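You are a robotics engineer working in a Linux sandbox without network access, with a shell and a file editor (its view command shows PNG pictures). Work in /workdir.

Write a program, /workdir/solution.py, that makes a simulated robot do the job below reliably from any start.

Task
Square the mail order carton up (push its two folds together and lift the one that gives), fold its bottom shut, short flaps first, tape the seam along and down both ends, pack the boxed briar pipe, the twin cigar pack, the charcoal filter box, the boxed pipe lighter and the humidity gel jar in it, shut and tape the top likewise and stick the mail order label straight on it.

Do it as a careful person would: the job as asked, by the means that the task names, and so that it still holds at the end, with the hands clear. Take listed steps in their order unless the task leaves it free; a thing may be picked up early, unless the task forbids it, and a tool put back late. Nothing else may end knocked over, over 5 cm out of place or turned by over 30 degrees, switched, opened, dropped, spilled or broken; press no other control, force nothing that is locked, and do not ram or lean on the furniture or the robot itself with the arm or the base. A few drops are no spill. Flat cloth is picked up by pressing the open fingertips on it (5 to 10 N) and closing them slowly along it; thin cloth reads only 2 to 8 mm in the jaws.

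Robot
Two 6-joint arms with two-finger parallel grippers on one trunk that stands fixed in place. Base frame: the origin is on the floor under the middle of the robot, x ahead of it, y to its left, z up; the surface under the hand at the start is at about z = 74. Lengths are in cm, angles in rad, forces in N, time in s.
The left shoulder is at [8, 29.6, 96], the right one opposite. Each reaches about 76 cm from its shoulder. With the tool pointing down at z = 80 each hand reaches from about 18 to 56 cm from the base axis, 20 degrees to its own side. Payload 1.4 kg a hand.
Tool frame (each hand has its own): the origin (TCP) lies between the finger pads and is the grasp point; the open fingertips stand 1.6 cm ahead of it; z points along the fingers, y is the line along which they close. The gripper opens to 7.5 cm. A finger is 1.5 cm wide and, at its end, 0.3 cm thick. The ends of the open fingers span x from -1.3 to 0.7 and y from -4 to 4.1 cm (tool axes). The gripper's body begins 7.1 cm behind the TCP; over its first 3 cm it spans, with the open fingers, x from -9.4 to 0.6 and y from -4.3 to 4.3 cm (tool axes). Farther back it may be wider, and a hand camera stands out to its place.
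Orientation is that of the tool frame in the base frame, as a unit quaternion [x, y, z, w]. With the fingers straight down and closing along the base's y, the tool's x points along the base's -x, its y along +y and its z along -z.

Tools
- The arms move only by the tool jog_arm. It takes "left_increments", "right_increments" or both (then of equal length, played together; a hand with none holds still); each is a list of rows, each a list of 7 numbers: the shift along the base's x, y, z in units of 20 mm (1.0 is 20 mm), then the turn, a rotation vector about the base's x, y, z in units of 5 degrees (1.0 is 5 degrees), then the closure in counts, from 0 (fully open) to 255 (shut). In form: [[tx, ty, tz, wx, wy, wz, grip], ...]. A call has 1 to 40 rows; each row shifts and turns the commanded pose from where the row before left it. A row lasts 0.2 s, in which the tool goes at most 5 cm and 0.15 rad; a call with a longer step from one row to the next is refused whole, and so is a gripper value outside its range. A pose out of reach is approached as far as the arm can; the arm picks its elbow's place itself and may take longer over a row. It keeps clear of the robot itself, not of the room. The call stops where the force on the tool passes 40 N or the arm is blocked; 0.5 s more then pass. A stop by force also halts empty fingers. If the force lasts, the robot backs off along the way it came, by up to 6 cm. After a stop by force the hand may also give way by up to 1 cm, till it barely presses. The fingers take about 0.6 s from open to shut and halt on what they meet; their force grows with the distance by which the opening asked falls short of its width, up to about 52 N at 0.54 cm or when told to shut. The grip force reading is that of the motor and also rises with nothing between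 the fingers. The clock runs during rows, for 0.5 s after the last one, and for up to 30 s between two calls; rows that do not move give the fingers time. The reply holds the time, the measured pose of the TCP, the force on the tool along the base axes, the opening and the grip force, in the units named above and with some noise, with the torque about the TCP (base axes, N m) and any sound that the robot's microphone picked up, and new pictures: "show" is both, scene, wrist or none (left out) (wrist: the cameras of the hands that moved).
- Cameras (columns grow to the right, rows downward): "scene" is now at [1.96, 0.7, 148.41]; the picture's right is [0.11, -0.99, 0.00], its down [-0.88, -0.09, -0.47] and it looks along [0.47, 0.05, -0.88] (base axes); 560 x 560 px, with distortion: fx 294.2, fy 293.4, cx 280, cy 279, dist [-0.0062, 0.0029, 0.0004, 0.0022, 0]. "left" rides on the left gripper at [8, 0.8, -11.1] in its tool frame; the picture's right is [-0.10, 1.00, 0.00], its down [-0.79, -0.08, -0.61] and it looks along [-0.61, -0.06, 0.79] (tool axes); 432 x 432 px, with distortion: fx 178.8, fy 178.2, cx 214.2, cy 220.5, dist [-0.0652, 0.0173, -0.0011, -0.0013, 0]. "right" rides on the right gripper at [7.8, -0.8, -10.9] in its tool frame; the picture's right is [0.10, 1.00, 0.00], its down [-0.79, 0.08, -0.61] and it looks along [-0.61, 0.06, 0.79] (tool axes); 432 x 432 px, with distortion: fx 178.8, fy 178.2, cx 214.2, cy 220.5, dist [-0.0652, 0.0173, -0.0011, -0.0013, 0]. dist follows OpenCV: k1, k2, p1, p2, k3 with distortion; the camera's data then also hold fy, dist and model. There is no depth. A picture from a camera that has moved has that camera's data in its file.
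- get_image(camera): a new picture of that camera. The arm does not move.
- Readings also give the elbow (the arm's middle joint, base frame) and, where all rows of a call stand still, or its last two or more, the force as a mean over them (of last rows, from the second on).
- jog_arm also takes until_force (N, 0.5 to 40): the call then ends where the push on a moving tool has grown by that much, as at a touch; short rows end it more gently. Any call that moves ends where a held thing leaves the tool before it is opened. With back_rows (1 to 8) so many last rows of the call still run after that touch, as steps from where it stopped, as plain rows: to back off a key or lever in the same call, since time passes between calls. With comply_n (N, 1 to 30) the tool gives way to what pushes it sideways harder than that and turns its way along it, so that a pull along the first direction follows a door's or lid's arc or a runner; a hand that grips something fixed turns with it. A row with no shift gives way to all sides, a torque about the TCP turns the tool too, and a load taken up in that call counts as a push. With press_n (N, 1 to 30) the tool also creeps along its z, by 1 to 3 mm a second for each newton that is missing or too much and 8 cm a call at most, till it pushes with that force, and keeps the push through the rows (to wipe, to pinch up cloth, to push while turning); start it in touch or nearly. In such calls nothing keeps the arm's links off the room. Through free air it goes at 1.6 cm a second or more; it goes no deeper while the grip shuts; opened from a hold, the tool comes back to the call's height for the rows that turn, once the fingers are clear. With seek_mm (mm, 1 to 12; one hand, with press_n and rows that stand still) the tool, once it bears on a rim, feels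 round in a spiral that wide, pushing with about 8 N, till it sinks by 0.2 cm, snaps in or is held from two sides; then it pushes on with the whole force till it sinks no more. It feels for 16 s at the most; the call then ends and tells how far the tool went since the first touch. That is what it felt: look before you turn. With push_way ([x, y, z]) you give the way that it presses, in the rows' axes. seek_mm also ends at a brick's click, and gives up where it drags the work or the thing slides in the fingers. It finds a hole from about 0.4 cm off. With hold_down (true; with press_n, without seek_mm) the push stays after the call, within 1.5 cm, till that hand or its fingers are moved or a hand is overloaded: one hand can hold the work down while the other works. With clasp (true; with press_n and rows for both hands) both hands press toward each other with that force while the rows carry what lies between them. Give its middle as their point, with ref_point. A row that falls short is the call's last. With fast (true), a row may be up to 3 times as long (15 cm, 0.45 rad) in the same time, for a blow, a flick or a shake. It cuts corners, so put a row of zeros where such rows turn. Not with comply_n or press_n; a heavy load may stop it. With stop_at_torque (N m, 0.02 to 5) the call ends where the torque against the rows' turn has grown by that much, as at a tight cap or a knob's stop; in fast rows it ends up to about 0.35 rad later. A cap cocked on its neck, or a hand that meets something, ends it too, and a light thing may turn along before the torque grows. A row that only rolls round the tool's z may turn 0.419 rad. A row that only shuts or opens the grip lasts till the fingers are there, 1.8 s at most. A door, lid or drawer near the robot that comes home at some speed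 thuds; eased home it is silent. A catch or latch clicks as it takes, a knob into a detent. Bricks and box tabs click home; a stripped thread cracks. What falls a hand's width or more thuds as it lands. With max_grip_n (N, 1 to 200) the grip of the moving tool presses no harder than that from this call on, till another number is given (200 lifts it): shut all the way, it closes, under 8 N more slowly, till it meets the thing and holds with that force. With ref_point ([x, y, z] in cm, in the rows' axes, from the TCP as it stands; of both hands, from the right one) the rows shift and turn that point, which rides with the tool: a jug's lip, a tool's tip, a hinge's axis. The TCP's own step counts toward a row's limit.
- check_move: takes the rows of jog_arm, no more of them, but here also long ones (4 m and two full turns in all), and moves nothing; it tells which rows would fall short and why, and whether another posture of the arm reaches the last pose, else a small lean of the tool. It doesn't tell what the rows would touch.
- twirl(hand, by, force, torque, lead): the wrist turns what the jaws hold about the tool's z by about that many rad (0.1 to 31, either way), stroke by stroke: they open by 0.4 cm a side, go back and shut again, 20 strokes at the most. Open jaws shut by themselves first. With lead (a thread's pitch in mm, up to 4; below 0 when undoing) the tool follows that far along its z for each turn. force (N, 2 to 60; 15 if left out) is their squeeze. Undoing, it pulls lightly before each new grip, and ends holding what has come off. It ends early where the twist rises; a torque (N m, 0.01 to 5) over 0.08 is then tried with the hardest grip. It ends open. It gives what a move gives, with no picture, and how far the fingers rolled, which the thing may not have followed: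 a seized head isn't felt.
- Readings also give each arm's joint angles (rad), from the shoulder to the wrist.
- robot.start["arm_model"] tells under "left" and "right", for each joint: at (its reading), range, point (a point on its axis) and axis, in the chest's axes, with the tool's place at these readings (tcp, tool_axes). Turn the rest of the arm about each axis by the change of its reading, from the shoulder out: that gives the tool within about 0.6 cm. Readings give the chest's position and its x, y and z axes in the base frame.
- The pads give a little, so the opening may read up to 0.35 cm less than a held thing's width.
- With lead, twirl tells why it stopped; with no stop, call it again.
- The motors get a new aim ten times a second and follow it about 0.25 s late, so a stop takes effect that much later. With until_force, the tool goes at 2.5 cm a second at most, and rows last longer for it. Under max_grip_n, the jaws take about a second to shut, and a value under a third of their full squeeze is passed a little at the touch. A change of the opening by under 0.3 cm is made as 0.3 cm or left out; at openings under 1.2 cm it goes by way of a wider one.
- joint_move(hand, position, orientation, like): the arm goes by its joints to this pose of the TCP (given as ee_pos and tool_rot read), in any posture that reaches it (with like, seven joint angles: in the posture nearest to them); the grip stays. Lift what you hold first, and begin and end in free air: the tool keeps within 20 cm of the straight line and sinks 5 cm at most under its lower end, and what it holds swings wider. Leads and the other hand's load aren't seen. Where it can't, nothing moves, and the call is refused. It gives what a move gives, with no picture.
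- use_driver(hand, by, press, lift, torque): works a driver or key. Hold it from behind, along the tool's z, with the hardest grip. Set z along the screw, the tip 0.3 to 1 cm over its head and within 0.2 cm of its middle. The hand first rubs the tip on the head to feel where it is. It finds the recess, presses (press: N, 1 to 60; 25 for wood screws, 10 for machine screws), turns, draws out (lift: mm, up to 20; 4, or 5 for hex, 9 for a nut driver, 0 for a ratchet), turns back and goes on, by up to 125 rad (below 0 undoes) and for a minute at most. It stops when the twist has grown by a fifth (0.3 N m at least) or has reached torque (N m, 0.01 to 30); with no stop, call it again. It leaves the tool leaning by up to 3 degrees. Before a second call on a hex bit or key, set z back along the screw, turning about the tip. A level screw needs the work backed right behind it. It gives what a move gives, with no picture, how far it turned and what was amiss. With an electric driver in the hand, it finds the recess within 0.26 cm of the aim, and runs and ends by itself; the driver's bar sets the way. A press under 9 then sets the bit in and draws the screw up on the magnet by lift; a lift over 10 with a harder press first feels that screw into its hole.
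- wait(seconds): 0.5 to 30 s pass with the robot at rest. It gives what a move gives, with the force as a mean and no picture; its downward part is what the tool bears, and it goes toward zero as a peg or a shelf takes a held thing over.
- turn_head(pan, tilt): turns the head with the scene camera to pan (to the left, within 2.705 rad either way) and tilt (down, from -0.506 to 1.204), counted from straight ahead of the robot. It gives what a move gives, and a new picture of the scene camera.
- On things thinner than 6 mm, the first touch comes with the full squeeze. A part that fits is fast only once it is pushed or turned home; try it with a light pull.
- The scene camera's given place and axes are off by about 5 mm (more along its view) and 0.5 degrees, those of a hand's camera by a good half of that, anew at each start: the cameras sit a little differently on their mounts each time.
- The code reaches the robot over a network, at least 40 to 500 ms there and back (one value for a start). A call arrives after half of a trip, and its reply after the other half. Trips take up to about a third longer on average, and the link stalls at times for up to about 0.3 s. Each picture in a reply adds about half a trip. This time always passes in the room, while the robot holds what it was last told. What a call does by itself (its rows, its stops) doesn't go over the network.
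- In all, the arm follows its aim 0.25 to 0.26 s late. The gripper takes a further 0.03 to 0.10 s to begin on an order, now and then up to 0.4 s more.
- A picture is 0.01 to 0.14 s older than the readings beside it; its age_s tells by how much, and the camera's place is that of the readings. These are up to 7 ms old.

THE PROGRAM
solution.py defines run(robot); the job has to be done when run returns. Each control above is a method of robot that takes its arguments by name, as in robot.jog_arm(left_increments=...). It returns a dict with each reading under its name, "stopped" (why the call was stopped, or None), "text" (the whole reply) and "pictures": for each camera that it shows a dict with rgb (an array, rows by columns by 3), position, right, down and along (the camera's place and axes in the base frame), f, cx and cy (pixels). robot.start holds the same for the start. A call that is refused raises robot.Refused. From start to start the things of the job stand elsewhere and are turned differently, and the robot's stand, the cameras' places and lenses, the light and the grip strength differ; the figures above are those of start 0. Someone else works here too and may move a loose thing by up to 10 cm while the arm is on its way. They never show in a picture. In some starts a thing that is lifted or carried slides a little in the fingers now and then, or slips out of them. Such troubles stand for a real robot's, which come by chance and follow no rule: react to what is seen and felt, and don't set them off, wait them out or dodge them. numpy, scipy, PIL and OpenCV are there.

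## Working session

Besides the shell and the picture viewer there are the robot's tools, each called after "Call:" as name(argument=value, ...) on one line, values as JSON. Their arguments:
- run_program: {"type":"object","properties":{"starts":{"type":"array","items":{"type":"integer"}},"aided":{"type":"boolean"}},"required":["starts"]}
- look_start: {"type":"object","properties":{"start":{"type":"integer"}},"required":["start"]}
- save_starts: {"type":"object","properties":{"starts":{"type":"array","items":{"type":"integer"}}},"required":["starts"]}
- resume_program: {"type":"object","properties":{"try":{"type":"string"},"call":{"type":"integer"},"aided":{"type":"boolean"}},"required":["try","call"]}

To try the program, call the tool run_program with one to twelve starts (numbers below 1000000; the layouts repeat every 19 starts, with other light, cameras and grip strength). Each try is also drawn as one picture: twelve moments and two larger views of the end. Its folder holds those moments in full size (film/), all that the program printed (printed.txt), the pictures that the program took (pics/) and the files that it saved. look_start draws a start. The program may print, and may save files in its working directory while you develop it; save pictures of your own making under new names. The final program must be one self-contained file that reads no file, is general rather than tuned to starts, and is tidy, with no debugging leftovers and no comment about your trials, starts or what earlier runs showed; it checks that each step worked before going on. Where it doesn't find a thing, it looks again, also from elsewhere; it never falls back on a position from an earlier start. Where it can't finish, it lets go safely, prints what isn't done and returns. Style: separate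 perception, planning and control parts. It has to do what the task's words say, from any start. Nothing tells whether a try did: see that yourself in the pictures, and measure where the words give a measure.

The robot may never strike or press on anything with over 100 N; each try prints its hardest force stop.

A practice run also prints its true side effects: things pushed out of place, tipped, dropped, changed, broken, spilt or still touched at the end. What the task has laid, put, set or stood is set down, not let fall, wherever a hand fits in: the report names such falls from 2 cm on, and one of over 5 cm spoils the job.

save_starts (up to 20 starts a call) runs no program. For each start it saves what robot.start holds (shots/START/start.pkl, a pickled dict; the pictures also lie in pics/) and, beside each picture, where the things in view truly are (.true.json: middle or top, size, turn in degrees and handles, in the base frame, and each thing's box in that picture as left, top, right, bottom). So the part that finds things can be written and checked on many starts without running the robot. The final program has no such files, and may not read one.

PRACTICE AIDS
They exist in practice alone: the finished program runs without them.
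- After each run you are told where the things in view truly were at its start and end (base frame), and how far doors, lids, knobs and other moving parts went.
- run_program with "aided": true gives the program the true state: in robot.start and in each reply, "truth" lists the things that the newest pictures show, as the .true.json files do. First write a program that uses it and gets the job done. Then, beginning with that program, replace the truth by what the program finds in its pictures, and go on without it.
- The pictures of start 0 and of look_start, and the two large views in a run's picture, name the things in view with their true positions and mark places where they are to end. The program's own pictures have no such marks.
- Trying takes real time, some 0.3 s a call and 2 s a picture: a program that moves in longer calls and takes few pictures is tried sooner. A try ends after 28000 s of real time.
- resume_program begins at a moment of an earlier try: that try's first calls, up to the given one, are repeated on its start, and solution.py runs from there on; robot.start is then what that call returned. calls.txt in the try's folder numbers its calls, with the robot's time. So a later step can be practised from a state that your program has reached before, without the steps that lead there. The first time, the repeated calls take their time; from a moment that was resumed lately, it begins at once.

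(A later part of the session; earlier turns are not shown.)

View /workdir/runs/002_start6/pics/000_scene.png

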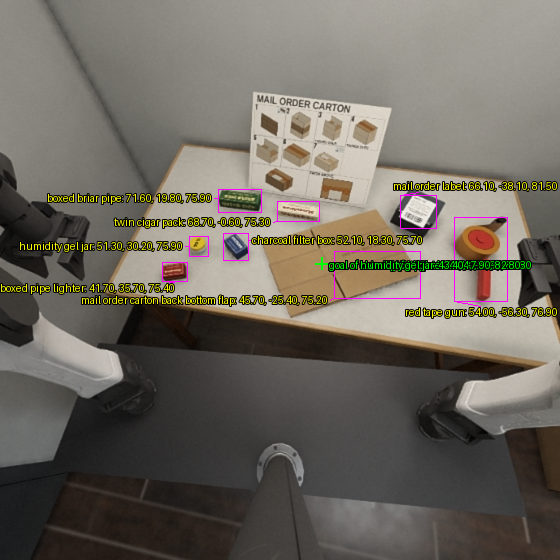

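```bash
cd /workdir; python3 -c "
from PIL import Image
im=Image.open('shots/6/pics/000_scene.png').crop((220,80,420,230)).resize((1400,1050),Image.LANCZOS); im.save('v/b.png')
im=Image.open('shots/6/pics/000_scene.png').crop((360,160,560,330)).resize((1200,1020),Image.LANCZOS); im.save('v/c.png')
W=Image.new('RGB',(1728,864))
W.paste(Image.open('shots/6/pics/000_right.png').resize((864,864),Image.LANCZOS),(0,0))
W.paste(Image.open('shots/9/pics/000_right.png').resize((864,864),Image.LANCZOS),(864,0))
W.save('v/a.png')
"; python3 -c "
import json
for i in [6,9]:
  for c in ['scene','right']:
    for t in json.load(open(f'shots/{i}/pics/000_{c}.true.json'))['things']:
        if 'gun' in t['name'] or 'label' in t['name'] or 'right' in t['name']: print(i,c,t)
"
```

```text
6 scene {'name': 'mail order label', 'centre': [66.1, -38.1, 81.5], 'size': [7.6, 11.4, 0.0], 'yaw': -120.0, 'tilt': 0, 'foot_top_z': [81.4, 81.6], 'box': [400, 195, 436, 228]}
6 scene {'name': 'mail order carton right bottom flap', 'centre': [47.6, -28.9, 74.5], 'handles': [[43.4, -27.8, 74.4]], 'moves': 'turns', 'axis': [-0.4, 0.92, -0.03], 'pivot': [51.6, -27.2, 74.5], 'now': -0.0, 'shut_open': [90.0, 0.0]}
6 scene {'name': 'red tape gun', 'centre': [54.0, -56.3, 76.9], 'size': [30.7, 12.5, 5.8], 'yaw': -16.0, 'tilt': 0, 'foot_top_z': [74.0, 79.8], 'handles': [[44.6, -55.4, 76.9]], 'box': [454, 217, 507, 301]}
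6 right {'name': 'mail order label', 'centre': [66.1, -38.1, 81.5], 'size': [7.6, 11.4, 0.0], 'yaw': -120.0, 'tilt': 0, 'foot_top_z': [81.4, 81.6], 'box': [212, 264, 254, 289]}
6 right {'name': 'mail order carton right bottom flap', 'centre': [47.6, -28.9, 74.5], 'handles': [[43.4, -27.8, 74.4]], 'moves': 'turns', 'axis': [-0.4, 0.92, -0.03], 'pivot': [51.6, -27.2, 74.5], 'now': -0.0, 'shut_open': [90.0, 0.0], 'box': [270, 202, 307, 211]}
6 right {'name': 'red tape gun', 'centre': [54.0, -56.3, 76.9], 'size': [30.7, 12.5, 5.8], 'yaw': -16.0, 'tilt': 0, 'foot_top_z': [74.0, 79.8], 'handles': [[44.6, -55.4, 76.9]], 'box': [164, 185, 195, 261]}
9 scene {'name': 'mail order label', 'centre': [48.9, -35.1, 81.5], 'size': [7.6, 11.4, 0.0], 'yaw': -98.0, 'tilt': 0, 'foot_top_z': [81.4, 81.6], 'box': [382, 278, 407, 310]}
9 scene {'name': 'red tape gun', 'centre': [32.0, -47.0, 76.9], 'size': [30.7, 12.5, 5.8], 'yaw': 2.0, 'tilt': 0, 'foot_top_z': [74.0, 79.8], 'handles': [[22.7, -49.1, 76.9]], 'box': [411, 302, 471, 397]}
9 scene {'name': 'label feeder', 'centre': [51.5, -35.4, 77.7], 'size': [12.0, 11.8, 7.5], 'yaw': -98.0, 'tilt': 0, 'foot_top_z': [74.0, 81.5], 'box': [369, 272, 413, 312]}
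9 scene {'name': 'mail order carton right wall', 'centre': [34.2, -17.4, 74.5], 'moves': 'turns', 'axis': [-0.99, 0.14, 0.0], 'pivot': [35.3, -9.0, 74.3], 'now': 2.0, 'shut_open': [90.0, 0.0]}
9 scene {'name': 'mail order carton right bottom flap', 'centre': [25.2, -16.2, 74.5], 'handles': [[22.2, -13.0, 74.4]], 'moves': 'turns', 'axis': [0.14, 0.99, -0.03], 'pivot': [29.5, -16.8, 74.5], 'now': -0.0, 'shut_open': [90.0, 0.0]}
9 right {'name': 'mail order label', 'centre': [48.9, -35.1, 81.5], 'size': [7.6, 11.4, 0.0], 'yaw': -98.0, 'tilt': 0, 'foot_top_z': [81.4, 81.6], 'box': [208, 237, 251, 282]}
9 right {'name': 'red tape gun', 'centre': [32.0, -47.0, 76.9], 'size': [30.7, 12.5, 5.8], 'yaw': 2.0, 'tilt': 0, 'foot_top_z': [74.0, 79.8], 'handles': [[22.7, -49.1, 76.9]], 'box': [146, 48, 214, 238]}
9 right {'name': 'label feeder', 'centre': [51.5, -35.4, 77.7], 'size': [12.0, 11.8, 7.5], 'yaw': -98.0, 'tilt': 0, 'foot_top_z': [74.0, 81.5], 'box': [197, 226, 252, 288]}
9 right {'name': 'mail order carton right wall', 'centre': [34.2, -17.4, 74.5], 'moves': 'turns', 'axis': [-0.99, 0.14, 0.0], 'pivot': [35.3, -9.0, 74.3], 'now': 2.0, 'shut_open': [90.0, 0.0], 'box': [280, 156, 305, 203]}
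9 right {'name': 'mail order carton right bottom flap', 'centre': [25.2, -16.2, 74.5], 'handles': [[22.2, -13.0, 74.4]], 'moves': 'turns', 'axis': [0.14, 0.99, -0.03], 'pivot': [29.5, -16.8, 74.5], 'now': -0.0, 'shut_open': [90.0, 0.0], 'box': [305, 103, 334, 157]}
```

View /workdir/v/b.png

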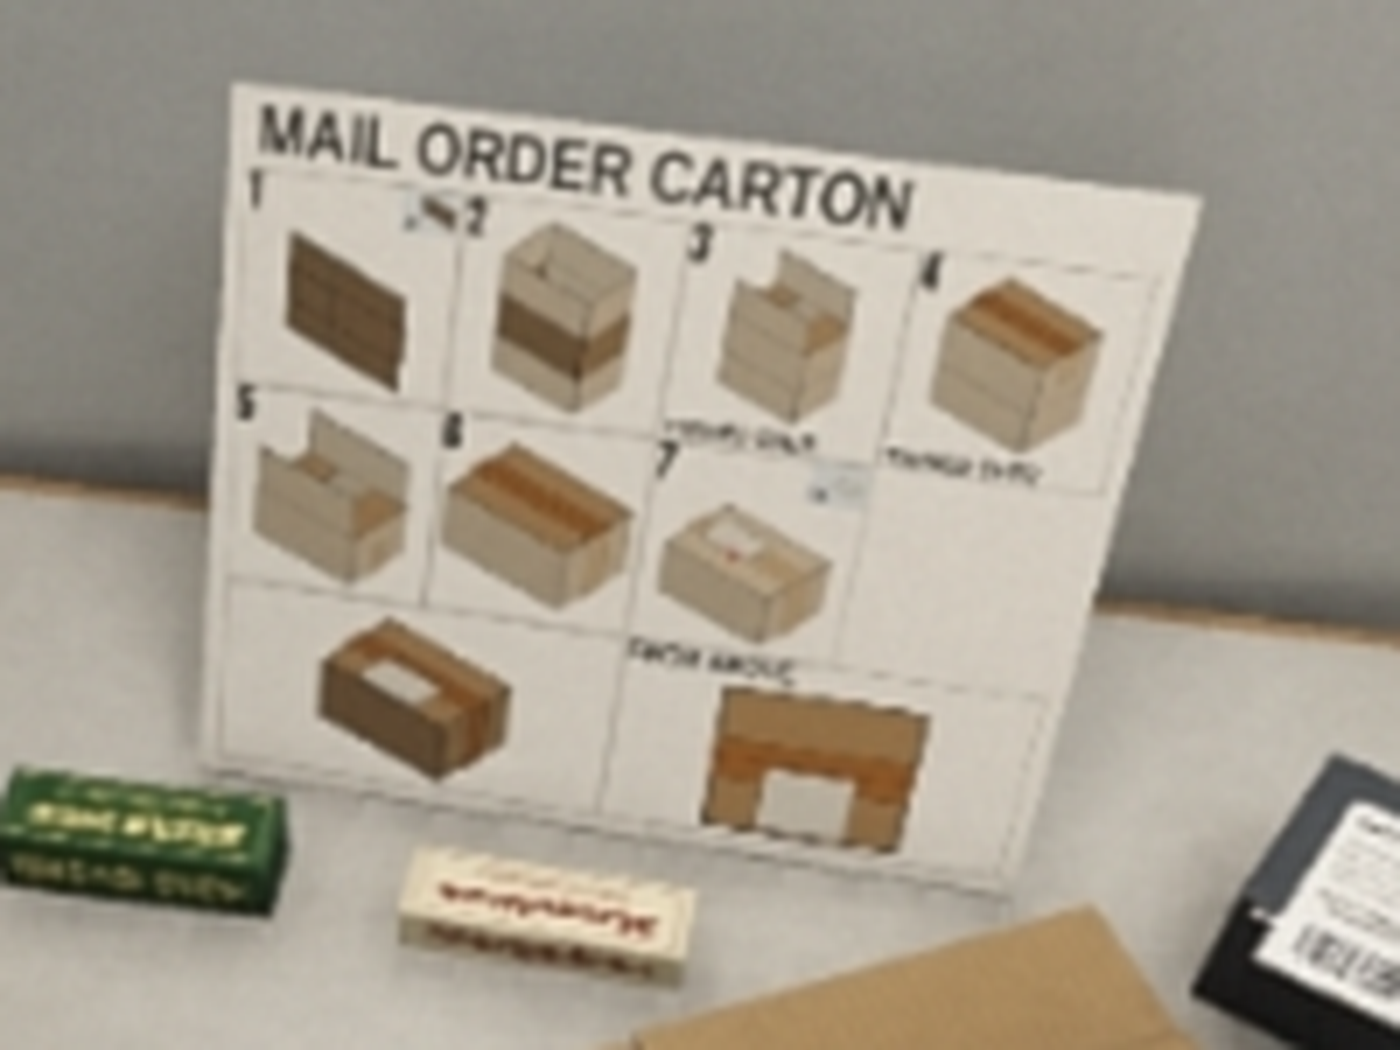

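View /workdir/v/c.png

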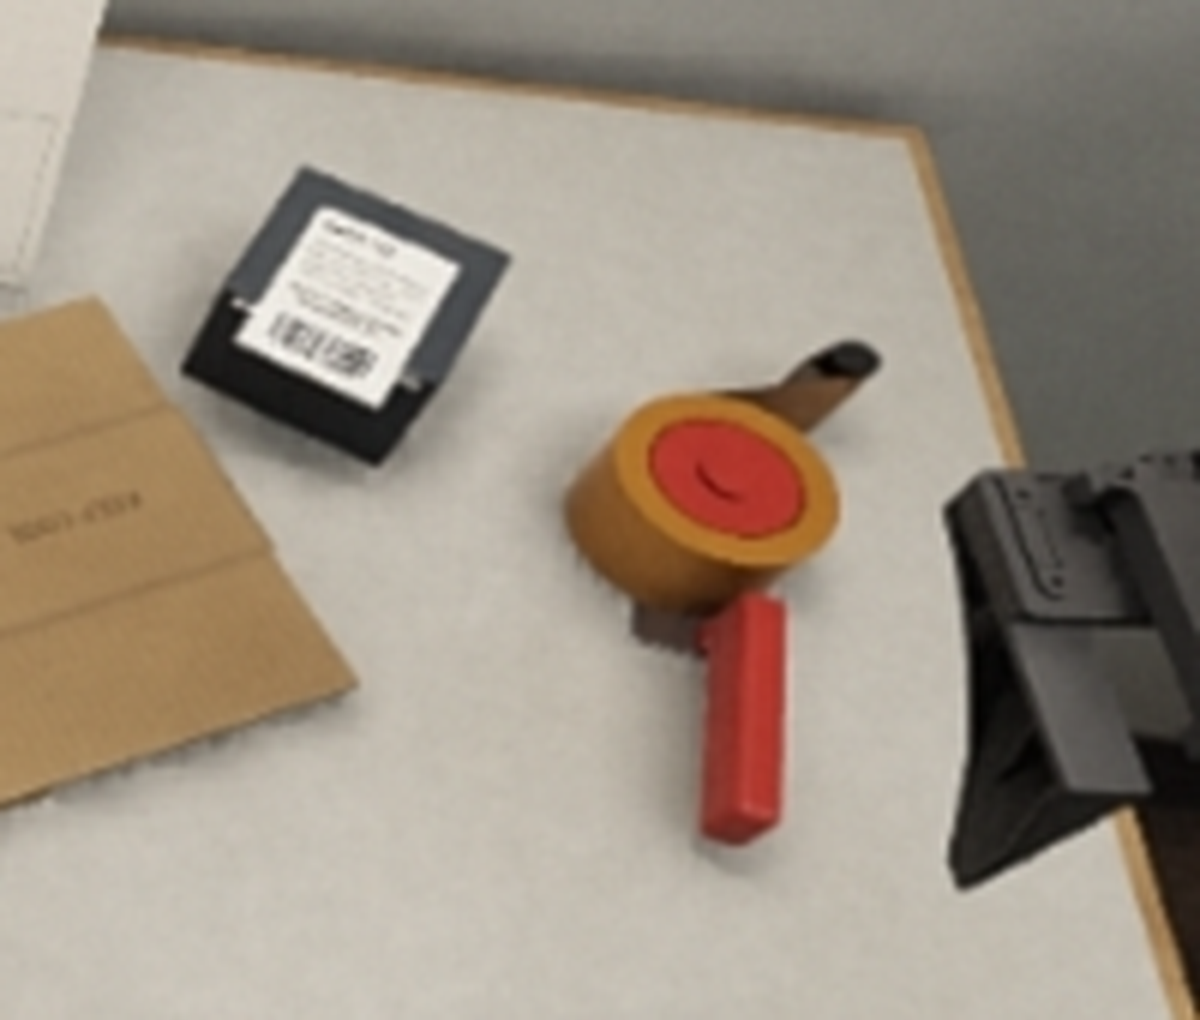

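View /workdir/v/a.png

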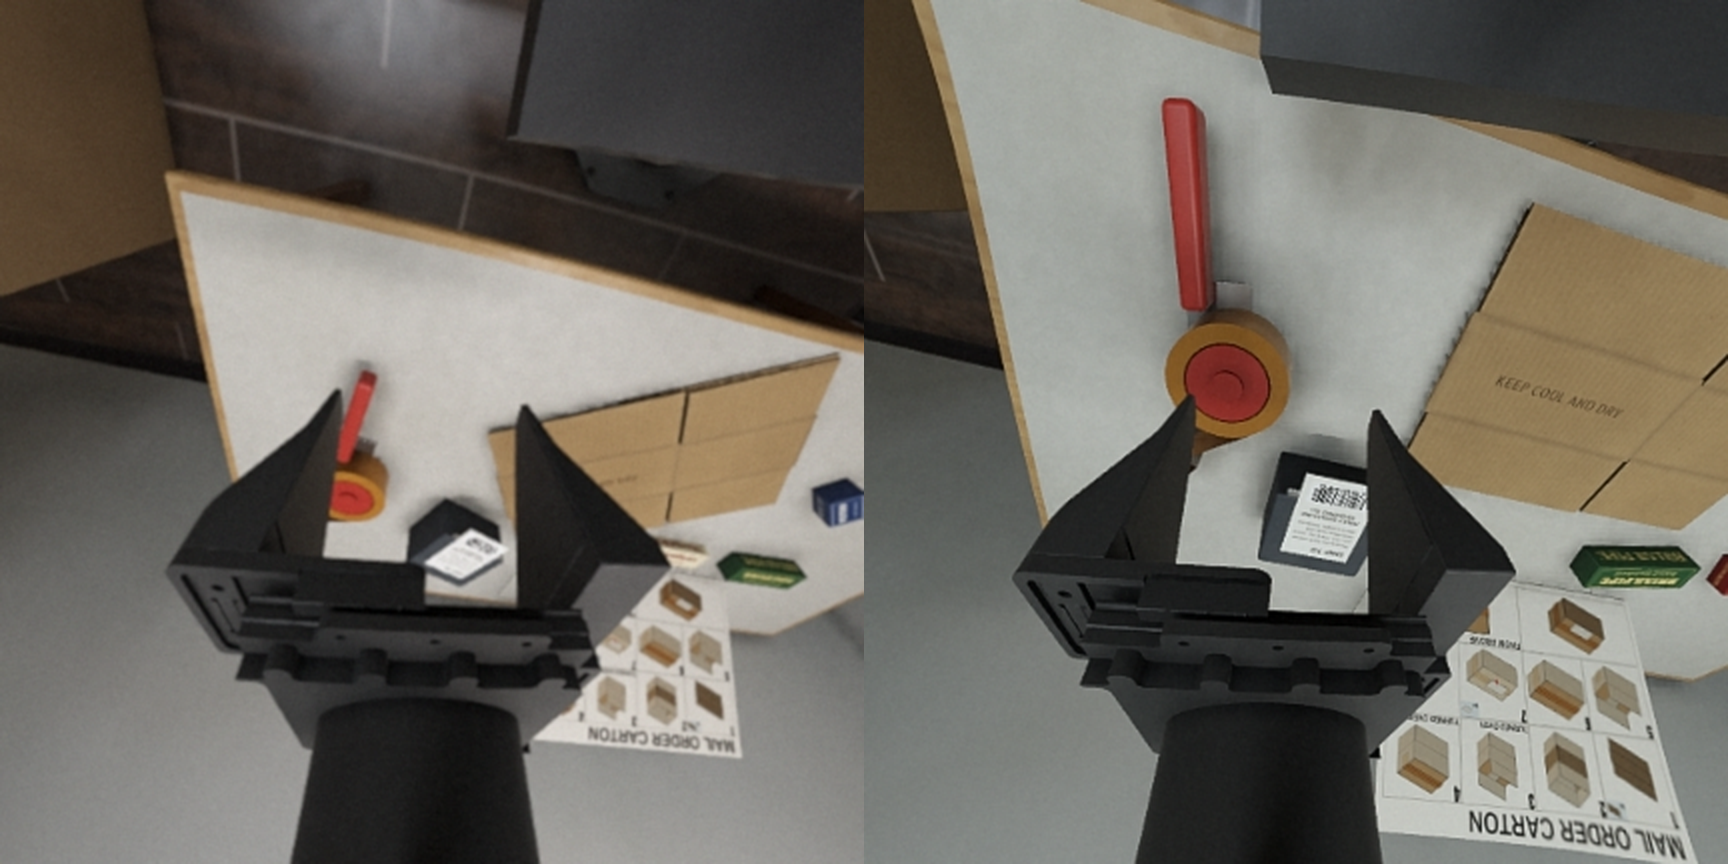

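```bash
cd /workdir; python3 -c "
import pickle, numpy as np
np.set_printoptions(precision=3,suppress=True)
from scipy.spatial.transform import Rotation as R
def zero(m):
    # undo the joint readings -> geometry at q=0
    at=np.array(m['at']); P=np.array(m['point']); A=np.array(m['axis'])
    Rm=np.eye(3); t=np.zeros(3); P0=[];A0=[]
    for i in range(7):
        if i==2: continue
        p=Rm@P[i]+t; a=Rm@A[i]; P0.append(p);A0.append(a)
        r=R.from_rotvec(-at[i]*a/np.linalg.norm(a)).as_matrix()
        Rm=r@Rm; t=r@(t-p)+p
    return np.array(P0),np.array(A0),Rm@np.array(m['tcp'])+t,(Rm@np.array(m['tool_axes']).T)
for i in [0,6]:
  s=pickle.load(open(f'shots/{i}/start.pkl','rb'))
  for h in ['left','right']:
    P,A,t,T=zero(s['arm_model'][h]); print(h);print(np.c_[P,A]);print(t);print(T)
for i in range(19):
  s=pickle.load(open(f'shots/{i}/start.pkl','rb'))
  p=s['pictures']['scene']
  print(i,s['left_ee_pos'],s['right_ee_pos'],s['chest position'],s['head pan, tilt'],p['position'],p['f'],s['pictures']['left']['f'],s['pictures']['right']['f'])
"
```

```text
left
[[ 6.    30.    -4.09   0.     0.    -1.   ]
 [ 8.002 29.999  0.    -0.     1.     0.   ]
 [ 7.997 29.999 26.403 -0.     1.    -0.   ]
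 [ 2.001 29.996 50.91  -0.     1.    -0.   ]
 [-1.945 30.003 58.308 -1.    -0.     0.   ]
 [ 1.999 26.47  58.302 -0.     1.     0.   ]]
[ 6.406 13.372 58.301]
[[ 1.  0.  0.]
 [ 0. -0. -1.]
 [-0.  1. -0.]]
right
[[  6.    -30.     -4.09    0.      0.      1.   ]
 [  8.005 -29.999   0.      0.      1.      0.   ]
 [  8.    -30.004  26.395   0.      1.     -0.   ]
 [  1.994 -29.995  50.893   0.      1.      0.   ]
 [ -1.962 -30.002  58.293   1.     -0.     -0.   ]
 [  1.993 -26.472  58.296   0.      1.     -0.   ]]
[  6.395 -13.373  58.288]
[[ 1. -0.  0.]
 [-0. -0.  1.]
 [-0. -1. -0.]]
left
[[ 6.    30.    -4.09   0.     0.    -1.   ]
 [ 8.    30.     0.     0.     1.     0.   ]
 [ 7.998 29.993 26.401  0.     1.     0.   ]
 [ 2.001 29.996 50.898  0.     1.     0.   ]
 [-1.951 30.005 58.297 -1.     0.    -0.   ]
 [ 1.998 26.474 58.3    0.     1.    -0.   ]]
[ 6.389 13.378 58.295]
[[ 1. -0. -0.]
 [-0. -0. -1.]
 [ 0.  1.  0.]]
right
[[  6.    -30.     -4.09    0.      0.      1.   ]
 [  8.003 -29.999   0.     -0.      1.      0.   ]
 [  7.996 -29.997  26.404  -0.      1.      0.   ]
 [  1.999 -29.999  50.908  -0.      1.      0.   ]
 [ -1.953 -30.002  58.303   1.     -0.      0.   ]
 [  2.    -26.467  58.306   0.      1.      0.   ]]
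[  6.401 -13.37   58.302]
[[ 1.  0.  0.]
 [-0. -0.  1.]
 [ 0. -1.  0.]]
0 [31.52, 23.85, 95.82] [25.94, -8.48, 99.78] [0.0, 0.01, 95.98] [0.106, 1.082] [  1.96   0.7  148.41] 294.2 178.8 178.8
1 [28.23, 43.32, 100.9] [31.97, -23.0, 95.81] [-0.0, -0.0, 95.99] [-0.241, 1.131] [  1.47  -1.49 148.1 ] 226.7 178.8 178.8
2 [31.7, 9.94, 95.99] [29.93, -14.7, 99.83] [0.01, -0.0, 96.01] [0.054, 0.93] [  3.05   0.41 149.41] 237.3 178.8 178.8
3 [28.14, 17.77, 101.51] [26.15, -7.5, 98.39] [0.01, -0.01, 96.02] [0.068, 1.025] [  2.39   0.48 148.81] 215.9 178.8 178.8
4 [25.94, 46.31, 95.78] [31.11, -11.76, 95.88] [0.02, 0.01, 96.01] [-0.133, 0.892] [  3.15  -1.04 149.79] 254.5 178.8 178.8
5 [26.61, 45.61, 100.46] [30.91, -11.95, 95.82] [-0.0, -0.01, 96.0] [-0.014, 1.077] [  2.04  -0.09 148.44] 248.6 178.8 178.8
6 [26.15, 46.79, 100.13] [26.51, -45.82, 101.52] [0.0, 0.0, 95.98] [0.072, 1.073] [  2.04   0.48 148.46] 279.9 178.8 178.8
7 [24.65, 48.57, 95.76] [30.82, -12.23, 95.81] [-0.0, -0.01, 96.0] [0.037, 1.044] [  2.27   0.25 148.66] 286.6 178.8 178.8
8 [29.49, 15.56, 100.84] [25.31, -9.6, 101.56] [-0.0, -0.02, 95.99] [-0.035, 0.983] [  2.66  -0.26 149.1 ] 255.7 178.8 178.8
9 [26.36, 58.35, 96.03] [29.48, -40.69, 95.42] [0.01, 0.01, 95.98] [0.047, 0.932] [  2.98   0.36 149.47] 241.2 178.8 178.8
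10 [27.58, 44.51, 101.66] [28.45, -17.46, 100.46] [-0.0, 0.01, 95.99] [-0.225, 0.981] [  2.49  -1.63 149.11] 248.6 178.8 178.8
11 [20.66, 51.78, 100.05] [26.71, -5.57, 95.82] [-0.02, 0.0, 96.01] [0.113, 1.112] [  1.75   0.72 148.22] 257.1 178.8 178.8
12 [30.55, 13.03, 98.23] [35.66, -16.81, 95.89] [-0.02, -0.01, 95.98] [-0.246, 1.098] [  1.69  -1.58 148.31] 251.6 178.8 178.8
13 [19.94, 51.66, 95.94] [27.07, -4.18, 95.88] [-0.01, 0.01, 96.01] [0.164, 1.038] [  2.22   1.13 148.72] 228.7 178.8 178.8
14 [22.91, 50.27, 101.39] [26.68, -4.8, 95.75] [-0.01, 0.01, 96.01] [0.024, 1.025] [  2.39   0.17 148.8 ] 232.8 178.8 178.8
15 [28.39, 43.31, 95.71] [34.42, -19.24, 95.84] [0.01, 0.0, 96.01] [-0.021, 1.154] [  1.66  -0.13 147.53] 218.8 178.8 178.8
16 [32.02, 9.74, 95.98] [31.21, -24.05, 95.84] [-0.03, 0.02, 96.0] [-0.269, 1.068] [  1.86  -1.78 148.52] 243.6 178.8 178.8
17 [31.25, 36.24, 95.65] [27.13, -34.65, 98.9] [-0.02, 0.01, 96.0] [-0.482, 1.119] [  1.02  -2.94 148.18] 231.7 178.8 178.8
18 [27.45, 45.06, 95.65] [30.73, -12.73, 100.66] [0.01, -0.01, 96.0] [-0.059, 1.089] [  1.94  -0.39 148.36] 279.6 178.8 178.8
```

```bash
cd /workdir; cat > kin.py <<'EOF'
import numpy as np
from scipy.spatial.transform import Rotation as Rot
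SIDE={'left':1.0,'right':-1.0}
Q_LO=np.array([-2.583,-1.536,0.035,-1.536,0.035,-2.059])
Q_HI=np.array([3.019,2.059,3.054,1.536,3.107,2.059])
def rv(v): return Rot.from_rotvec(np.asarray(v,float)).as_matrix()
def Rx(d): return rv([np.radians(d),0,0])
def Ry(d): return rv([0,np.radians(d),0])
def Rz(d): return rv([0,0,np.radians(d)])
def unit(v): v=np.asarray(v,float); return v/np.linalg.norm(v)
DOWN=np.diag([-1.,1.,-1.])
def geom(hand):
    s=SIDE[hand]
    P=np.array([[6,30*s,91.9],[8,30*s,96],[8,30*s,122.4],[2,30*s,146.9],[2,30*s,154.3],[2,30*s,154.3]],float)
    A=np.array([[0,0,-s],[0,1,0],[0,1,0],[0,1,0],[-s,0,0],[0,1,0]],float)
    t=np.array([6.4,30*s-16.63*s,154.3]); T=np.array([[1,0,0],[0,0,-s],[0,s,0]],float)
    return P,A,t,T
def fk(hand,q,points=False):
    P,A,t,T=geom(hand); R=np.eye(3); o=np.zeros(3); pts=[]; axes=[]
    for p,a,qi in zip(P,A,q):
        pts.append(R@p+o); axes.append(R@a)
        r=rv(a*qi); o=o+R@(p-r@p); R=R@r
    if points: return R@t+o,R@T,np.array(pts),np.array(axes)
    return R@t+o,R@T
def q6(q7): return np.array([q7[0],q7[1],q7[3],q7[4],q7[5],q7[6]])
def ik(hand,p,R):
    """joint angles of the elbow-up posture, or None"""
    s=SIDE[hand]; p=np.asarray(p,float)
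    W=p-4.4*R[:,0]-16.63*R[:,2]
    d=W-np.array([6,30*s,96]); az=np.arctan2(d[1],d[0])
    Ra=rv([0,0,-az])@R; z=Ra[:,2]
    q5=np.arccos(np.clip(-s*z[1],-1,1))
    pitch=np.arctan2(z[0],z[2])%(2*np.pi)
    if pitch>1.6*np.pi: pitch-=2*np.pi
    r=np.hypot(d[0],d[1])-2-7.4*np.sin(pitch); h=d[2]-7.4*np.cos(pitch)
    L1,L2,off=26.4,np.hypot(6,24.5),np.arctan2(6,24.5)
    D=np.hypot(r,h); c=(D*D-L1*L1-L2*L2)/(2*L1*L2)
    if abs(c)>1: return None
    e=np.arccos(c); q2=np.arctan2(r,h)-np.arctan2(L2*np.sin(e),L1+L2*np.cos(e)); q3=e+off
    q=np.array([-s*az,q2,q3,pitch-q2-q3,q5,0.])
    _,R0=fk(hand,q); M=R0.T@R
    q[5]=-s*np.arctan2(M[1,0],M[0,0])
    return q
def margin(hand,p,R):
    q=ik(hand,p,R)
    if q is None: return -1.0
    m=np.minimum(q-Q_LO,Q_HI-q); m[2]=min(m[2],q[2]-0.30)
    return float(m.min())
if __name__=='__main__':
    import pickle
    np.set_printoptions(precision=3,suppress=True)
    for i in [0,3,6]:
        s=pickle.load(open(f'shots/{i}/start.pkl','rb'))
        for h in SIDE:
            q=q6(s[h+'_joint angles']); p,R=fk(h,q)
            print(p-s[h+'_ee_pos'],Rot.from_matrix(R.T@Rot.from_quat(s[h+'_tool_rot']).as_matrix()).as_rotvec(),ik(h,p,R)-q)
    rng=np.random.default_rng(0); bad=0
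    for k in range(500):
        for h in SIDE:
            q=rng.uniform([-1,0,.5,-1.4,.2,-2],[1,1.2,2.2,1.4,2.9,2]); p,R=fk(h,q); qq=ik(h,p,R)
            bad+= qq is None or np.abs(qq-q).max()>1e-4
    print(bad)
EOF
python3 kin.py
```

```text
[-0.018 -0.01  -0.018] [-0.001 -0.    -0.   ] [ 0. -0.  0. -0.  0.  0.]
[ 0.016 -0.012 -0.016] [-0.     0.    -0.001] [-0.  0. -0.  0.  0. -0.]
[ 0.016 -0.005  0.009] [-0.001 -0.001  0.002] [-0. -0.  0. -0.  0. -0.]
[-0.003  0.008  0.027] [-0.     0.002  0.001] [ 0.  0. -0.  0.  0.  0.]
[-0.004  0.034 -0.028] [-0.    -0.002  0.001] [ 0. -0.  0.  0.  0.  0.]
[0.006 0.021 0.02 ] [ 0.     0.001 -0.   ] [-0. -0.  0. -0.  0. -0.]
0
```

```bash
cd /workdir; cat > dev.py <<'EOF'
import numpy as np, pickle, cv2, os
from kin import *
np.set_printoptions(precision=2,suppress=True,linewidth=160)
def rotvec(R): return Rot.from_matrix(R).as_rotvec()
class Bot:
    def __init__(s,robot):
        s.r=robot; s.last=robot.start; s.n=0; s.log=[]
        s.cmd={h:[s.pos(h),s.rot(h)] for h in SIDE}
        s.grip={h:(0 if s.last[h+'_grip_width']>7.3 else 255) for h in SIDE}
        s.note(s.last,'start')
    def pos(s,h): return np.array(s.last[h+'_ee_pos'],float)
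    def rot(s,h): return Rot.from_quat(s.last[h+'_tool_rot']).as_matrix()
    def force(s,h): return np.array(s.last[h+'_force'],float)
    def note(s,rep,tag):
        if 'left_ee_pos' in rep: s.last=rep
        d=dict(rep); d['tag']=tag; d['cmd']={h:[c[0].copy(),c[1].copy()] for h,c in s.cmd.items()}
        s.log.append(d); s.rep=rep
        return rep
    def save(s): pickle.dump(s.log,open('log.pkl','wb'))
    def show(s,h,tag=''):
        p,R=s.cmd[h]
        print(f"{tag:12s} t={s.last['clock']:.1f} {h[0]} pos",s.pos(h),'err',s.pos(h)-p,'rerr',np.degrees(rotvec(s.rot(h)@R.T)),'F',s.force(h),'w',s.last[h+'_grip_width'],s.last[h+'_grip_force'],s.last['stopped'] or '')
    def path(s,paths,tag='',grips=None,**kw):
        """paths: hand -> list of (p,R[,grip]) one per row"""
        n=max(len(v) for v in paths.values()); rep=None
        for k in range(0,n,40):
            a={}
            for h,v in paths.items():
                v=list(v)+[v[-1]]*(n-len(v)); p,R=s.cmd[h]; rows=[]
                for w in v[k:k+40]:
                    if len(w)>2 and w[2] is not None: s.grip[h]=w[2]
                    rows.append([*((w[0]-p)/2),*(np.degrees(rotvec(w[1]@R.T))/5),s.grip[h]]); p,R=np.array(w[0],float),w[1]
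                s.cmd[h]=[p,R]; a[h+'_increments']=[[float(x) for x in r] for r in rows]
            kk=dict(kw)
            if k+40<n: kk.pop('show',None)
            rep=s.note(s.r.jog_arm(**a,**kk),tag)
            if rep['stopped']:
                print('STOP',tag,rep['stopped'])
                for h in paths: s.show(h,tag); s.cmd[h]=[s.pos(h),s.rot(h)]
                break
        return rep
    def line(s,h,p=None,R=None,step=3.0,rstep=0.11,start=None,n=None):
        p0,R0=start or s.cmd[h]; p=p0 if p is None else np.array(p,float); R=R0 if R is None else R
        w=rotvec(R@R0.T)
        n=n or max(1,int(np.ceil(max(np.linalg.norm(p-p0)/step,np.linalg.norm(w)/rstep))))
        return [(p0+(p-p0)*k/n,rv(w*k/n)@R0) for k in range(1,n+1)]
    def via(s,h,ws,step=3.0,rstep=0.11):
        out=[]; cur=s.cmd[h]
        for w in ws:
            out+=s.line(h,w[0],w[1],step,rstep,start=cur); cur=out[-1][:2]
        return out
    def go(s,h,p=None,R=None,step=3.0,rstep=0.11,tag='',**kw):
        path=s.line(h,p,R,step,rstep); m=margin(h,*path[-1])
        if m<0: print('!! unreachable',tag,h,p,ik(h,*path[-1]))
        rep=s.path({h:path},tag,**kw); s.show(h,tag); return rep
    def both(s,L,Rr,step=3.0,rstep=0.11,tag='',**kw):
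        n=max(len(s.line('left',*L,step,rstep)),len(s.line('right',*Rr,step,rstep)))
        for h,t in (('left',L),('right',Rr)):
            e=s.line(h,*t,n=n)[-1]
            if margin(h,*e)<0: print('!! unreachable',tag,h,e[0],ik(h,*e))
        rep=s.path({'left':s.line('left',*L,n=n),'right':s.line('right',*Rr,n=n)},tag,**kw)
        s.show('left',tag); s.show('right',tag); return rep
    def jaw(s,h,g,rows=3,tag='jaw',**kw):
        p,R=s.cmd[h]; rep=s.path({h:[(p,R,g)]*rows},tag,**kw); s.show(h,tag); return rep
    def pic(s,cam,tag=''):
        return s.note(s.r.get_image(camera=cam),tag)
    def truth(s,*keys):
        out={}
        for t in s.rep.get('truth',[]):
            out[t['name']]=t
            if any(k in t['name'] for k in keys):
                print('   T',t['name'].replace('mail order ',''),{k:v for k,v in t.items() if k not in('name','box','moves','shut_open')})
        return out
    def angles(s):
        print('   A',' '.join(f"{''.join(w[0] for w in t['name'].split()[3:])}={t['now']}" for t in s.rep.get('truth',[]) if 'now' in t), [(t['centre'],t['yaw'],t['tilt']) for t in s.rep.get('truth',[]) if t['name']=='mail order carton'])
CAM={'left':(np.array([8,.8,-11.1]),np.array([[-.1,1,0],[-.79,-.08,-.61],[-.61,-.06,.79]]).T),'right':(np.array([7.8,-.8,-10.9]),np.array([[.1,1,0],[-.79,.08,-.61],[-.61,.06,.79]]).T)}
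def aim(h,target,R,dist,up=25):
    """TCP place so that the camera sees target 'up' degrees above the picture's middle"""
    c,M=CAM[h]; d=R@unit(M@np.array([0,-np.tan(np.radians(up)),1]))
    return np.array(target)-d*dist-R@c
EOF
cat > solution.py <<'EOF'
import sys; sys.path.insert(0,'/workdir')
from dev import *
import time
def run(robot):
    print(os.getcwd()); t0=time.time()
    b=Bot(robot); print([k for k in robot.start]); print([m for m in dir(robot) if not m.startswith('_')])
    T=b.truth('gun','feeder')
    h='right'
    def look(tgt,R,dist,tag):
        p=aim(h,tgt,R,dist)
        b.go(h,p,R,tag=tag,show='wrist'); print(time.time()-t0)
    look([38,-47,77],DOWN,24,'gun top')
    look([44,-50,77],DOWN,19,'nose top')
    look([32,-46,77],DOWN,19,'blade top')
    b.go(h,b.cmd[h][0]+[0,0,6])
    look([40,-49,77],Rz(70)@Ry(-25)@DOWN,22,'gun from right')
    b.go(h,b.cmd[h][0]+[0,0,6])
    look([40,-47,77],Rz(-60)@Ry(-25)@DOWN,22,'gun from left')
    b.go(h,b.cmd[h][0]+[0,0,6])
    look([45,-49,77],Rz(-90)@Ry(-15)@DOWN,19,'nose from left')
    b.go(h,b.cmd[h][0]+[0,0,10])
    look([47,-35,81],Ry(-10)@DOWN,20,'label')
    b.go(h,b.cmd[h][0]+[0,0,8])
    look([37,-25,75],Rz(80)@Ry(-25)@DOWN,22,'fold')
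    b.go(h,[35,-20,98],DOWN)
    b.go(h,[52,-8,100],Rz(20)@Ry(-50)@DOWN,tag='board',show='both')
    print(b.last['text'])
    b.truth('')
    b.save()
EOF
```

```text
(no output)
```

Call:
run_program(starts=[9], aided=true)

```text
start 9: the program ran to its end; ended at 35 s after 15 calls; force stops 0; side effects: none; picture: runs/003_start9/film.png
truly, at the start (base frame, cm): mail order carton middle [37.0, 3.4, 74.2], turned -98.0 degrees; boxed briar pipe middle [58.5, 10.2, 75.9], turned -84.0 degrees; mail order carton inside top [32.6, 4.0, 82.8], turned -98.0 degrees; twin cigar pack middle [38.0, 39.1, 75.3], turned -84.0 degrees; charcoal filter box middle [46.7, 32.5, 75.7], turned 101.0 degrees; boxed pipe lighter middle [58.4, 27.5, 75.4], turned 21.0 degrees; humidity gel jar middle [27.9, 29.9, 75.9], turned -30.0 degrees; mail order label middle [48.9, -35.1, 81.5], turned -98.0 degrees; red tape gun middle [32.0, -47.0, 76.9], turned 2.0 degrees; label feeder middle [51.5, -35.4, 77.7], turned -98.0 degrees; mail order carton right wall middle [34.2, -17.4, 74.5], turned to 2.0 degrees (shut 90.0, open 0.0); mail order carton right bottom flap middle [25.2, -16.2, 74.5], turned to -0.0 degrees (shut 90.0, open 0.0); mail order carton back wall middle [34.7, -13.4, 75.2], turned to 178.0 degrees (shut 90.0, open 0.0); mail order carton back bottom flap middle [25.4, -12.1, 75.2], turned to 0.0 degrees (shut 90.0, open 0.0); mail order carton back top flap middle [44.0, -14.7, 75.2], turned to 0.0 degrees (shut 90.0, open 0.0)
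truly, at the end (base frame, cm): mail order carton middle [37.0, 3.4, 74.2], turned -98.0 degrees; boxed briar pipe middle [58.5, 10.2, 75.9], turned -84.0 degrees; mail order carton inside top [32.6, 4.0, 82.8], turned -98.0 degrees; twin cigar pack middle [38.0, 39.1, 75.3], turned -84.0 degrees; charcoal filter box middle [46.7, 32.5, 75.7], turned 101.0 degrees; boxed pipe lighter middle [58.4, 27.5, 75.4], turned 21.0 degrees; humidity gel jar middle [27.9, 29.9, 75.9], turned -30.0 degrees; mail order label middle [48.9, -35.1, 81.5], turned -98.0 degrees; mail order carton back top flap middle [44.0, -14.7, 75.2], turned to 0.0 degrees (shut 90.0, open 0.0); mail order carton front top flap middle [46.3, 2.1, 74.2], turned to 0.0 degrees (shut 90.0, open 0.0); carton leaflet middle [75.2, -4.4, 87.3], turned -98.0 degrees; mail order carton left top flap middle [46.5, 6.1, 74.9], turned to 0.0 degrees (shut 90.0, open 0.0); mail order carton back wall middle [34.7, -13.4, 75.2], turned to 178.0 degrees (shut 90.0, open 0.0); mail order carton left wall middle [37.6, 7.4, 74.9], turned to 2.0 degrees (shut 90.0, open 0.0); label feeder middle [51.5, -35.4, 77.7], turned -98.0 degrees; mail order carton back bottom flap middle [25.4, -12.1, 75.2], turned to 0.0 degrees (shut 90.0, open 0.0)
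truly, parts that move: mail order carton right wall turns from 90 (shut) to 0 (open) degrees: 2 at the start, 2 to 2 on the way, 2 at the end; mail order carton right bottom flap turns from 90 (shut) to 0 (open) degrees: -0 at the start, -0 to -0 on the way, -0 at the end; mail order carton back wall turns from 90 (shut) to 0 (open) degrees: 178 at the start, 178 to 178 on the way, 178 at the end; mail order carton back bottom flap turns from 90 (shut) to 0 (open) degrees: 0 at the start, 0 to 0 on the way, 0 at the end; mail order carton back top flap turns from 90 (shut) to 0 (open) degrees: 0 at the start, 0 to 0 on the way, 0 at the end; mail order carton right top flap turns from 90 (shut) to 0 (open) degrees: -0 at the start, -0 to -0 on the way, -0 at the end; mail order carton front top flap turns from 90 (shut) to 0 (open) degrees: 0 at the start, 0 to 0 on the way, 0 at the end; mail order carton left top flap turns from 90 (shut) to 0 (open) degrees: 0 at the start, 0 to 0 on the way, 0 at the end
.01, 0.09, -0.01]
right_grip_width: 7.5
right_grip_force: 0.0
right_joint angles: [0.466, 0.309, 0.0, 1.573, 0.379, 1.656, 0.079]
right_elbow: [14.91, -25.52, 121.19]
right joints allow a turn about the tool's z of: [1.92, -2.094]
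chest position: [0.01, 0.01, 95.98]
chest axes: [[1.0, 0.0, 0.0], [0.0, 1.0, 0.0], [0.0, 0.0, 1.0]]
head pan, tilt: [0.047, 0.932]
   T carton {'centre': [37.0, 3.4, 74.2], 'size': [25.0, 10.1, 0.4], 'yaw': -98.0, 'tilt': 0, 'foot_top_z': [74.0, 74.3]}
   T boxed briar pipe {'centre': [58.5, 10.2, 75.9], 'size': [14.0, 4.8, 3.8], 'yaw': -84.0, 'tilt': 0, 'foot_top_z': [74.0, 77.8]}
   T carton inside {'top': [32.6, 4.0, 82.8], 'size': [23.8, 15.8], 'yaw': -98.0}
   T twin cigar pack {'centre': [38.0, 39.1, 75.3], 'size': [14.0, 4.4, 2.6], 'yaw': -84.0, 'tilt': 0, 'foot_top_z': [74.0, 76.6]}
   T charcoal filter box {'centre': [46.7, 32.5, 75.7], 'size': [7.0, 4.5, 3.5], 'yaw': 101.0, 'tilt': 0, 'foot_top_z': [74.0, 77.5]}
   T boxed pipe lighter {'centre': [58.4, 27.5, 75.4], 'size': [6.5, 4.2, 2.8], 'yaw': 21.0, 'tilt': 0, 'foot_top_z': [74.0, 76.8]}
   T humidity gel jar {'centre': [27.9, 29.9, 75.9], 'size': [4.9, 4.9, 3.9], 'yaw': -30.0, 'tilt': 0, 'foot_top_z': [74.0, 77.9]}
   T label {'centre': [48.9, -35.1, 81.5], 'size': [7.6, 11.4, 0.0], 'yaw': -98.0, 'tilt': 0, 'foot_top_z': [81.4, 81.6]}
   T carton back top flap {'centre': [44.0, -14.7, 75.2], 'handles': [[47.4, -15.2, 75.2]], 'axis': [0.14, 0.99, 0.0], 'pivot': [39.7, -14.1, 75.2], 'now': 0.0}
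   T carton front top flap {'centre': [46.3, 2.1, 74.2], 'handles': [[49.8, 1.6, 74.2]], 'axis': [-0.14, -0.99, 0.0], 'pivot': [42.0, 2.7, 74.2], 'now': 0.0}
   T carton leaflet {'centre': [75.2, -4.4, 87.3], 'size': [42.0, 19.3, 26.5], 'yaw': -98.0, 'tilt': 0, 'foot_top_z': [74.0, 100.5]}
   T carton left top flap {'centre': [46.5, 6.1, 74.9], 'handles': [[49.9, 5.7, 74.9]], 'axis': [0.14, 0.99, -0.03], 'pivot': [42.2, 6.7, 74.9], 'now': 0.0}
   T carton back wall {'centre': [34.7, -13.4, 75.2], 'axis': [-0.99, 0.14, 0.0], 'pivot': [33.0, -25.8, 75.0], 'now': 178.0}
   T carton left wall {'centre': [37.6, 7.4, 74.9], 'axis': [-0.99, 0.14, 0.0], 'pivot': [36.4, -1.0, 75.0], 'now': 2.0}
   T label feeder {'centre': [51.5, -35.4, 77.7], 'size': [12.0, 11.8, 7.5], 'yaw': -98.0, 'tilt': 0, 'foot_top_z': [74.0, 81.5]}
   T carton back bottom flap {'centre': [25.4, -12.1, 75.2], 'handles': [[21.4, -15.7, 75.2]], 'axis': [-0.14, -0.99, 0.0], 'pivot': [29.7, -12.7, 75.2], 'now': 0.0}
```

```bash
cd /workdir; ls -R runs/003_start9 | head -50; head -45 runs/003_start9/printed.txt; cat runs/003_start9/calls.txt
```

```text
runs/003_start9:
calls.txt
film
film.png
log.pkl
pics
printed.txt
solution.py

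runs/003_start9/film:
00_0s.png
01_5s.png
02_5s.png
03_11s.png
04_17s.png
05_17s.png
06_24s.png
07_24s.png
08_32s.png
09_35s.png
10_35s.png
11_35s.png

runs/003_start9/pics:
000_left.json
000_left.png
000_right.json
000_right.png
000_scene.json
000_scene.png
001_right.json
001_right.png
002_right.json
002_right.png
003_right.json
003_right.png
006_right.json
006_right.png
009_right.json
009_right.png
012_right.json
012_right.png
014_right.json
014_right.png
017_right.json
017_right.png
020_right.json
020_right.png
020_scene.json
020_scene.png
/workdir/runs/003_start9
['stopped', 'text', 'clock', 'left_ee_pos', 'left_tool_rot', 'left_force', 'left_moment', 'left_grip_width', 'left_grip_force', 'left_joint angles', 'left_elbow', 'right_ee_pos', 'right_tool_rot', 'right_force', 'right_moment', 'right_grip_width', 'right_grip_force', 'right_joint angles', 'right_elbow', 'chest position', 'chest axes', 'head pan, tilt', 'truth', 'pictures', 'arm_model']
['Refused', 'start']
   T red tape gun {'centre': [32.0, -47.0, 76.9], 'size': [30.7, 12.5, 5.8], 'yaw': 2.0, 'tilt': 0, 'foot_top_z': [74.0, 79.8], 'handles': [[22.7, -49.1, 76.9]]}
   T label feeder {'centre': [51.5, -35.4, 77.7], 'size': [12.0, 11.8, 7.5], 'yaw': -98.0, 'tilt': 0, 'foot_top_z': [74.0, 81.5]}
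gun top      t=1.6 r pos [ 40.6  -46.5   89.65] err [0.06 0.19 0.14] rerr [-0.23 -0.11 -0.34] F [-6.4  2.9 -1.7] w 7.5 0.1 
2.7878828048706055
nose top     t=3.3 r pos [ 47.97 -49.65  85.  ] err [ 0.34 -0.06  0.37] rerr [-0.34 -0.34 -0.34] F [-9.8  4.3 -1. ] w 7.5 0.1 
5.694472312927246
blade top    t=5.1 r pos [ 35.71 -45.44  84.38] err [ 0.08  0.15 -0.25] rerr [ 0.23  0.92 -0.34] F [ 5.8 -1.3 -1.8] w 7.5 0.1 
9.052360773086548
             t=6.3 r pos [ 35.4  -45.34  90.25] err [-0.23  0.25 -0.38] rerr [ 0.34  1.15 -0.34] F [-2.5  2.5 -2.5] w 7.5 0.1 
gun from right t=9.4 r pos [ 38.98 -50.43  88.15] err [-0.09  0.11  0.32] rerr [-0.84  0.2  -0.17] F [-3.8  4.  -0.2] w 7.5 0.1 
16.21477723121643
             t=10.7 r pos [ 38.95 -50.48  93.32] err [-0.12  0.06 -0.51] rerr [ 0.19  1.2  -0.18] F [-0.7  0.7 -1.7] w 7.5 0.1 
gun from left t=15.6 r pos [ 39.48 -45.27  87.91] err [0.06 0.03 0.08] rerr [-0.03 -0.4   0.48] F [-2.4 -0.3  0.5] w 7.5 0.0 
23.53275752067566
             t=16.8 r pos [ 39.19 -45.09  93.19] err [-0.23  0.21 -0.64] rerr [0.6  0.82 0.17] F [-1.7  0.  -2.4] w 7.5 0.2 
nose from left t=18.7 r pos [ 45.45 -50.36  85.58] err [0.04 0.17 0.27] rerr [-0.27  0.06  0.48] F [-7.5  3.9  0.2] w 7.5 0.1 
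28.532942533493042
             t=20.3 r pos [ 45.48 -50.44  95.08] err [ 0.07  0.09 -0.23] rerr [-0.03  0.63  0.41] F [-5.3  3.2 -2.8] w 7.5 0.1 
label        t=24.1 r pos [ 48.76 -34.69  90.23] err [-0.11 -0.08  0.16] rerr [-0.53  0.02 -0.51] F [-6.4  0.3 -1.8] w 7.5 0.0 
35.30482316017151
             t=25.5 r pos [ 49.03 -34.74  98.14] err [ 0.16 -0.13  0.07] rerr [-0.53 -0.33 -0.51] F [-4.5  0.  -2.8] w 7.5 0.0 
fold         t=28.8 r pos [ 36.67 -26.85  85.61] err [ 0.32 -0.17 -0.22] rerr [-0.52  0.66 -0.25] F [ 1.2 -0.6 -1.9] w 7.5 0.0 
40.996336460113525
             t=32.4 r pos [ 34.88 -19.86  97.99] err [-0.12  0.14 -0.01] rerr [ 0.46 -0.11  0.46] F [-6.2 -2.3 -3. ] w 7.5 0.1 
board        t=34.9 r pos [ 51.98  -8.11 100.74] err [-0.02 -0.11  0.74] rerr [ 0.54 -0.54  0.04] F [2.3 0.4 2.6] w 7.5 0.0 
clock: 34.9
left_ee_pos: [26.36, 58.35, 96.03]
left_tool_rot: [-0.001, 1.0, 0.007, -0.001]
left_force: [0.0, 0.5, -0.1]
left_moment: [0.02, -0.01, 0.01]
left_grip_width: 7.5
left_grip_force: 0.1
left_joint angles: [-0.848, 0.396, 0.0, 1.426, 1.309, 1.581, -0.846]
left_elbow: [14.1, 39.09, 120.41]
right_ee_pos: [51.98, -8.11, 100.74]
right_tool_rot: [-0.156, 0.89, 0.077, 0.421]
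right_force: [2.3, 0.4, 2.6]
right_moment: [0.01, 0.09, -0.01]
right_grip_width: 7.5
right_grip_force: 0.0
right_joint angles: [0.466, 0.309, 0.0, 1.573, 0.379, 1.656, 0.079]
right_elbow: [14.91, -25.52, 121.19]
1 1.6 s jog_arm
2 3.3 s jog_arm
3 5.1 s jog_arm
4 6.3 s jog_arm
5 9.4 s jog_arm
6 10.7 s jog_arm
7 15.6 s jog_arm
8 16.8 s jog_arm
9 18.7 s jog_arm
10 20.3 s jog_arm
11 24.1 s jog_arm
12 25.5 s jog_arm
13 28.8 s jog_arm
14 32.4 s jog_arm
15 34.9 s jog_arm
```

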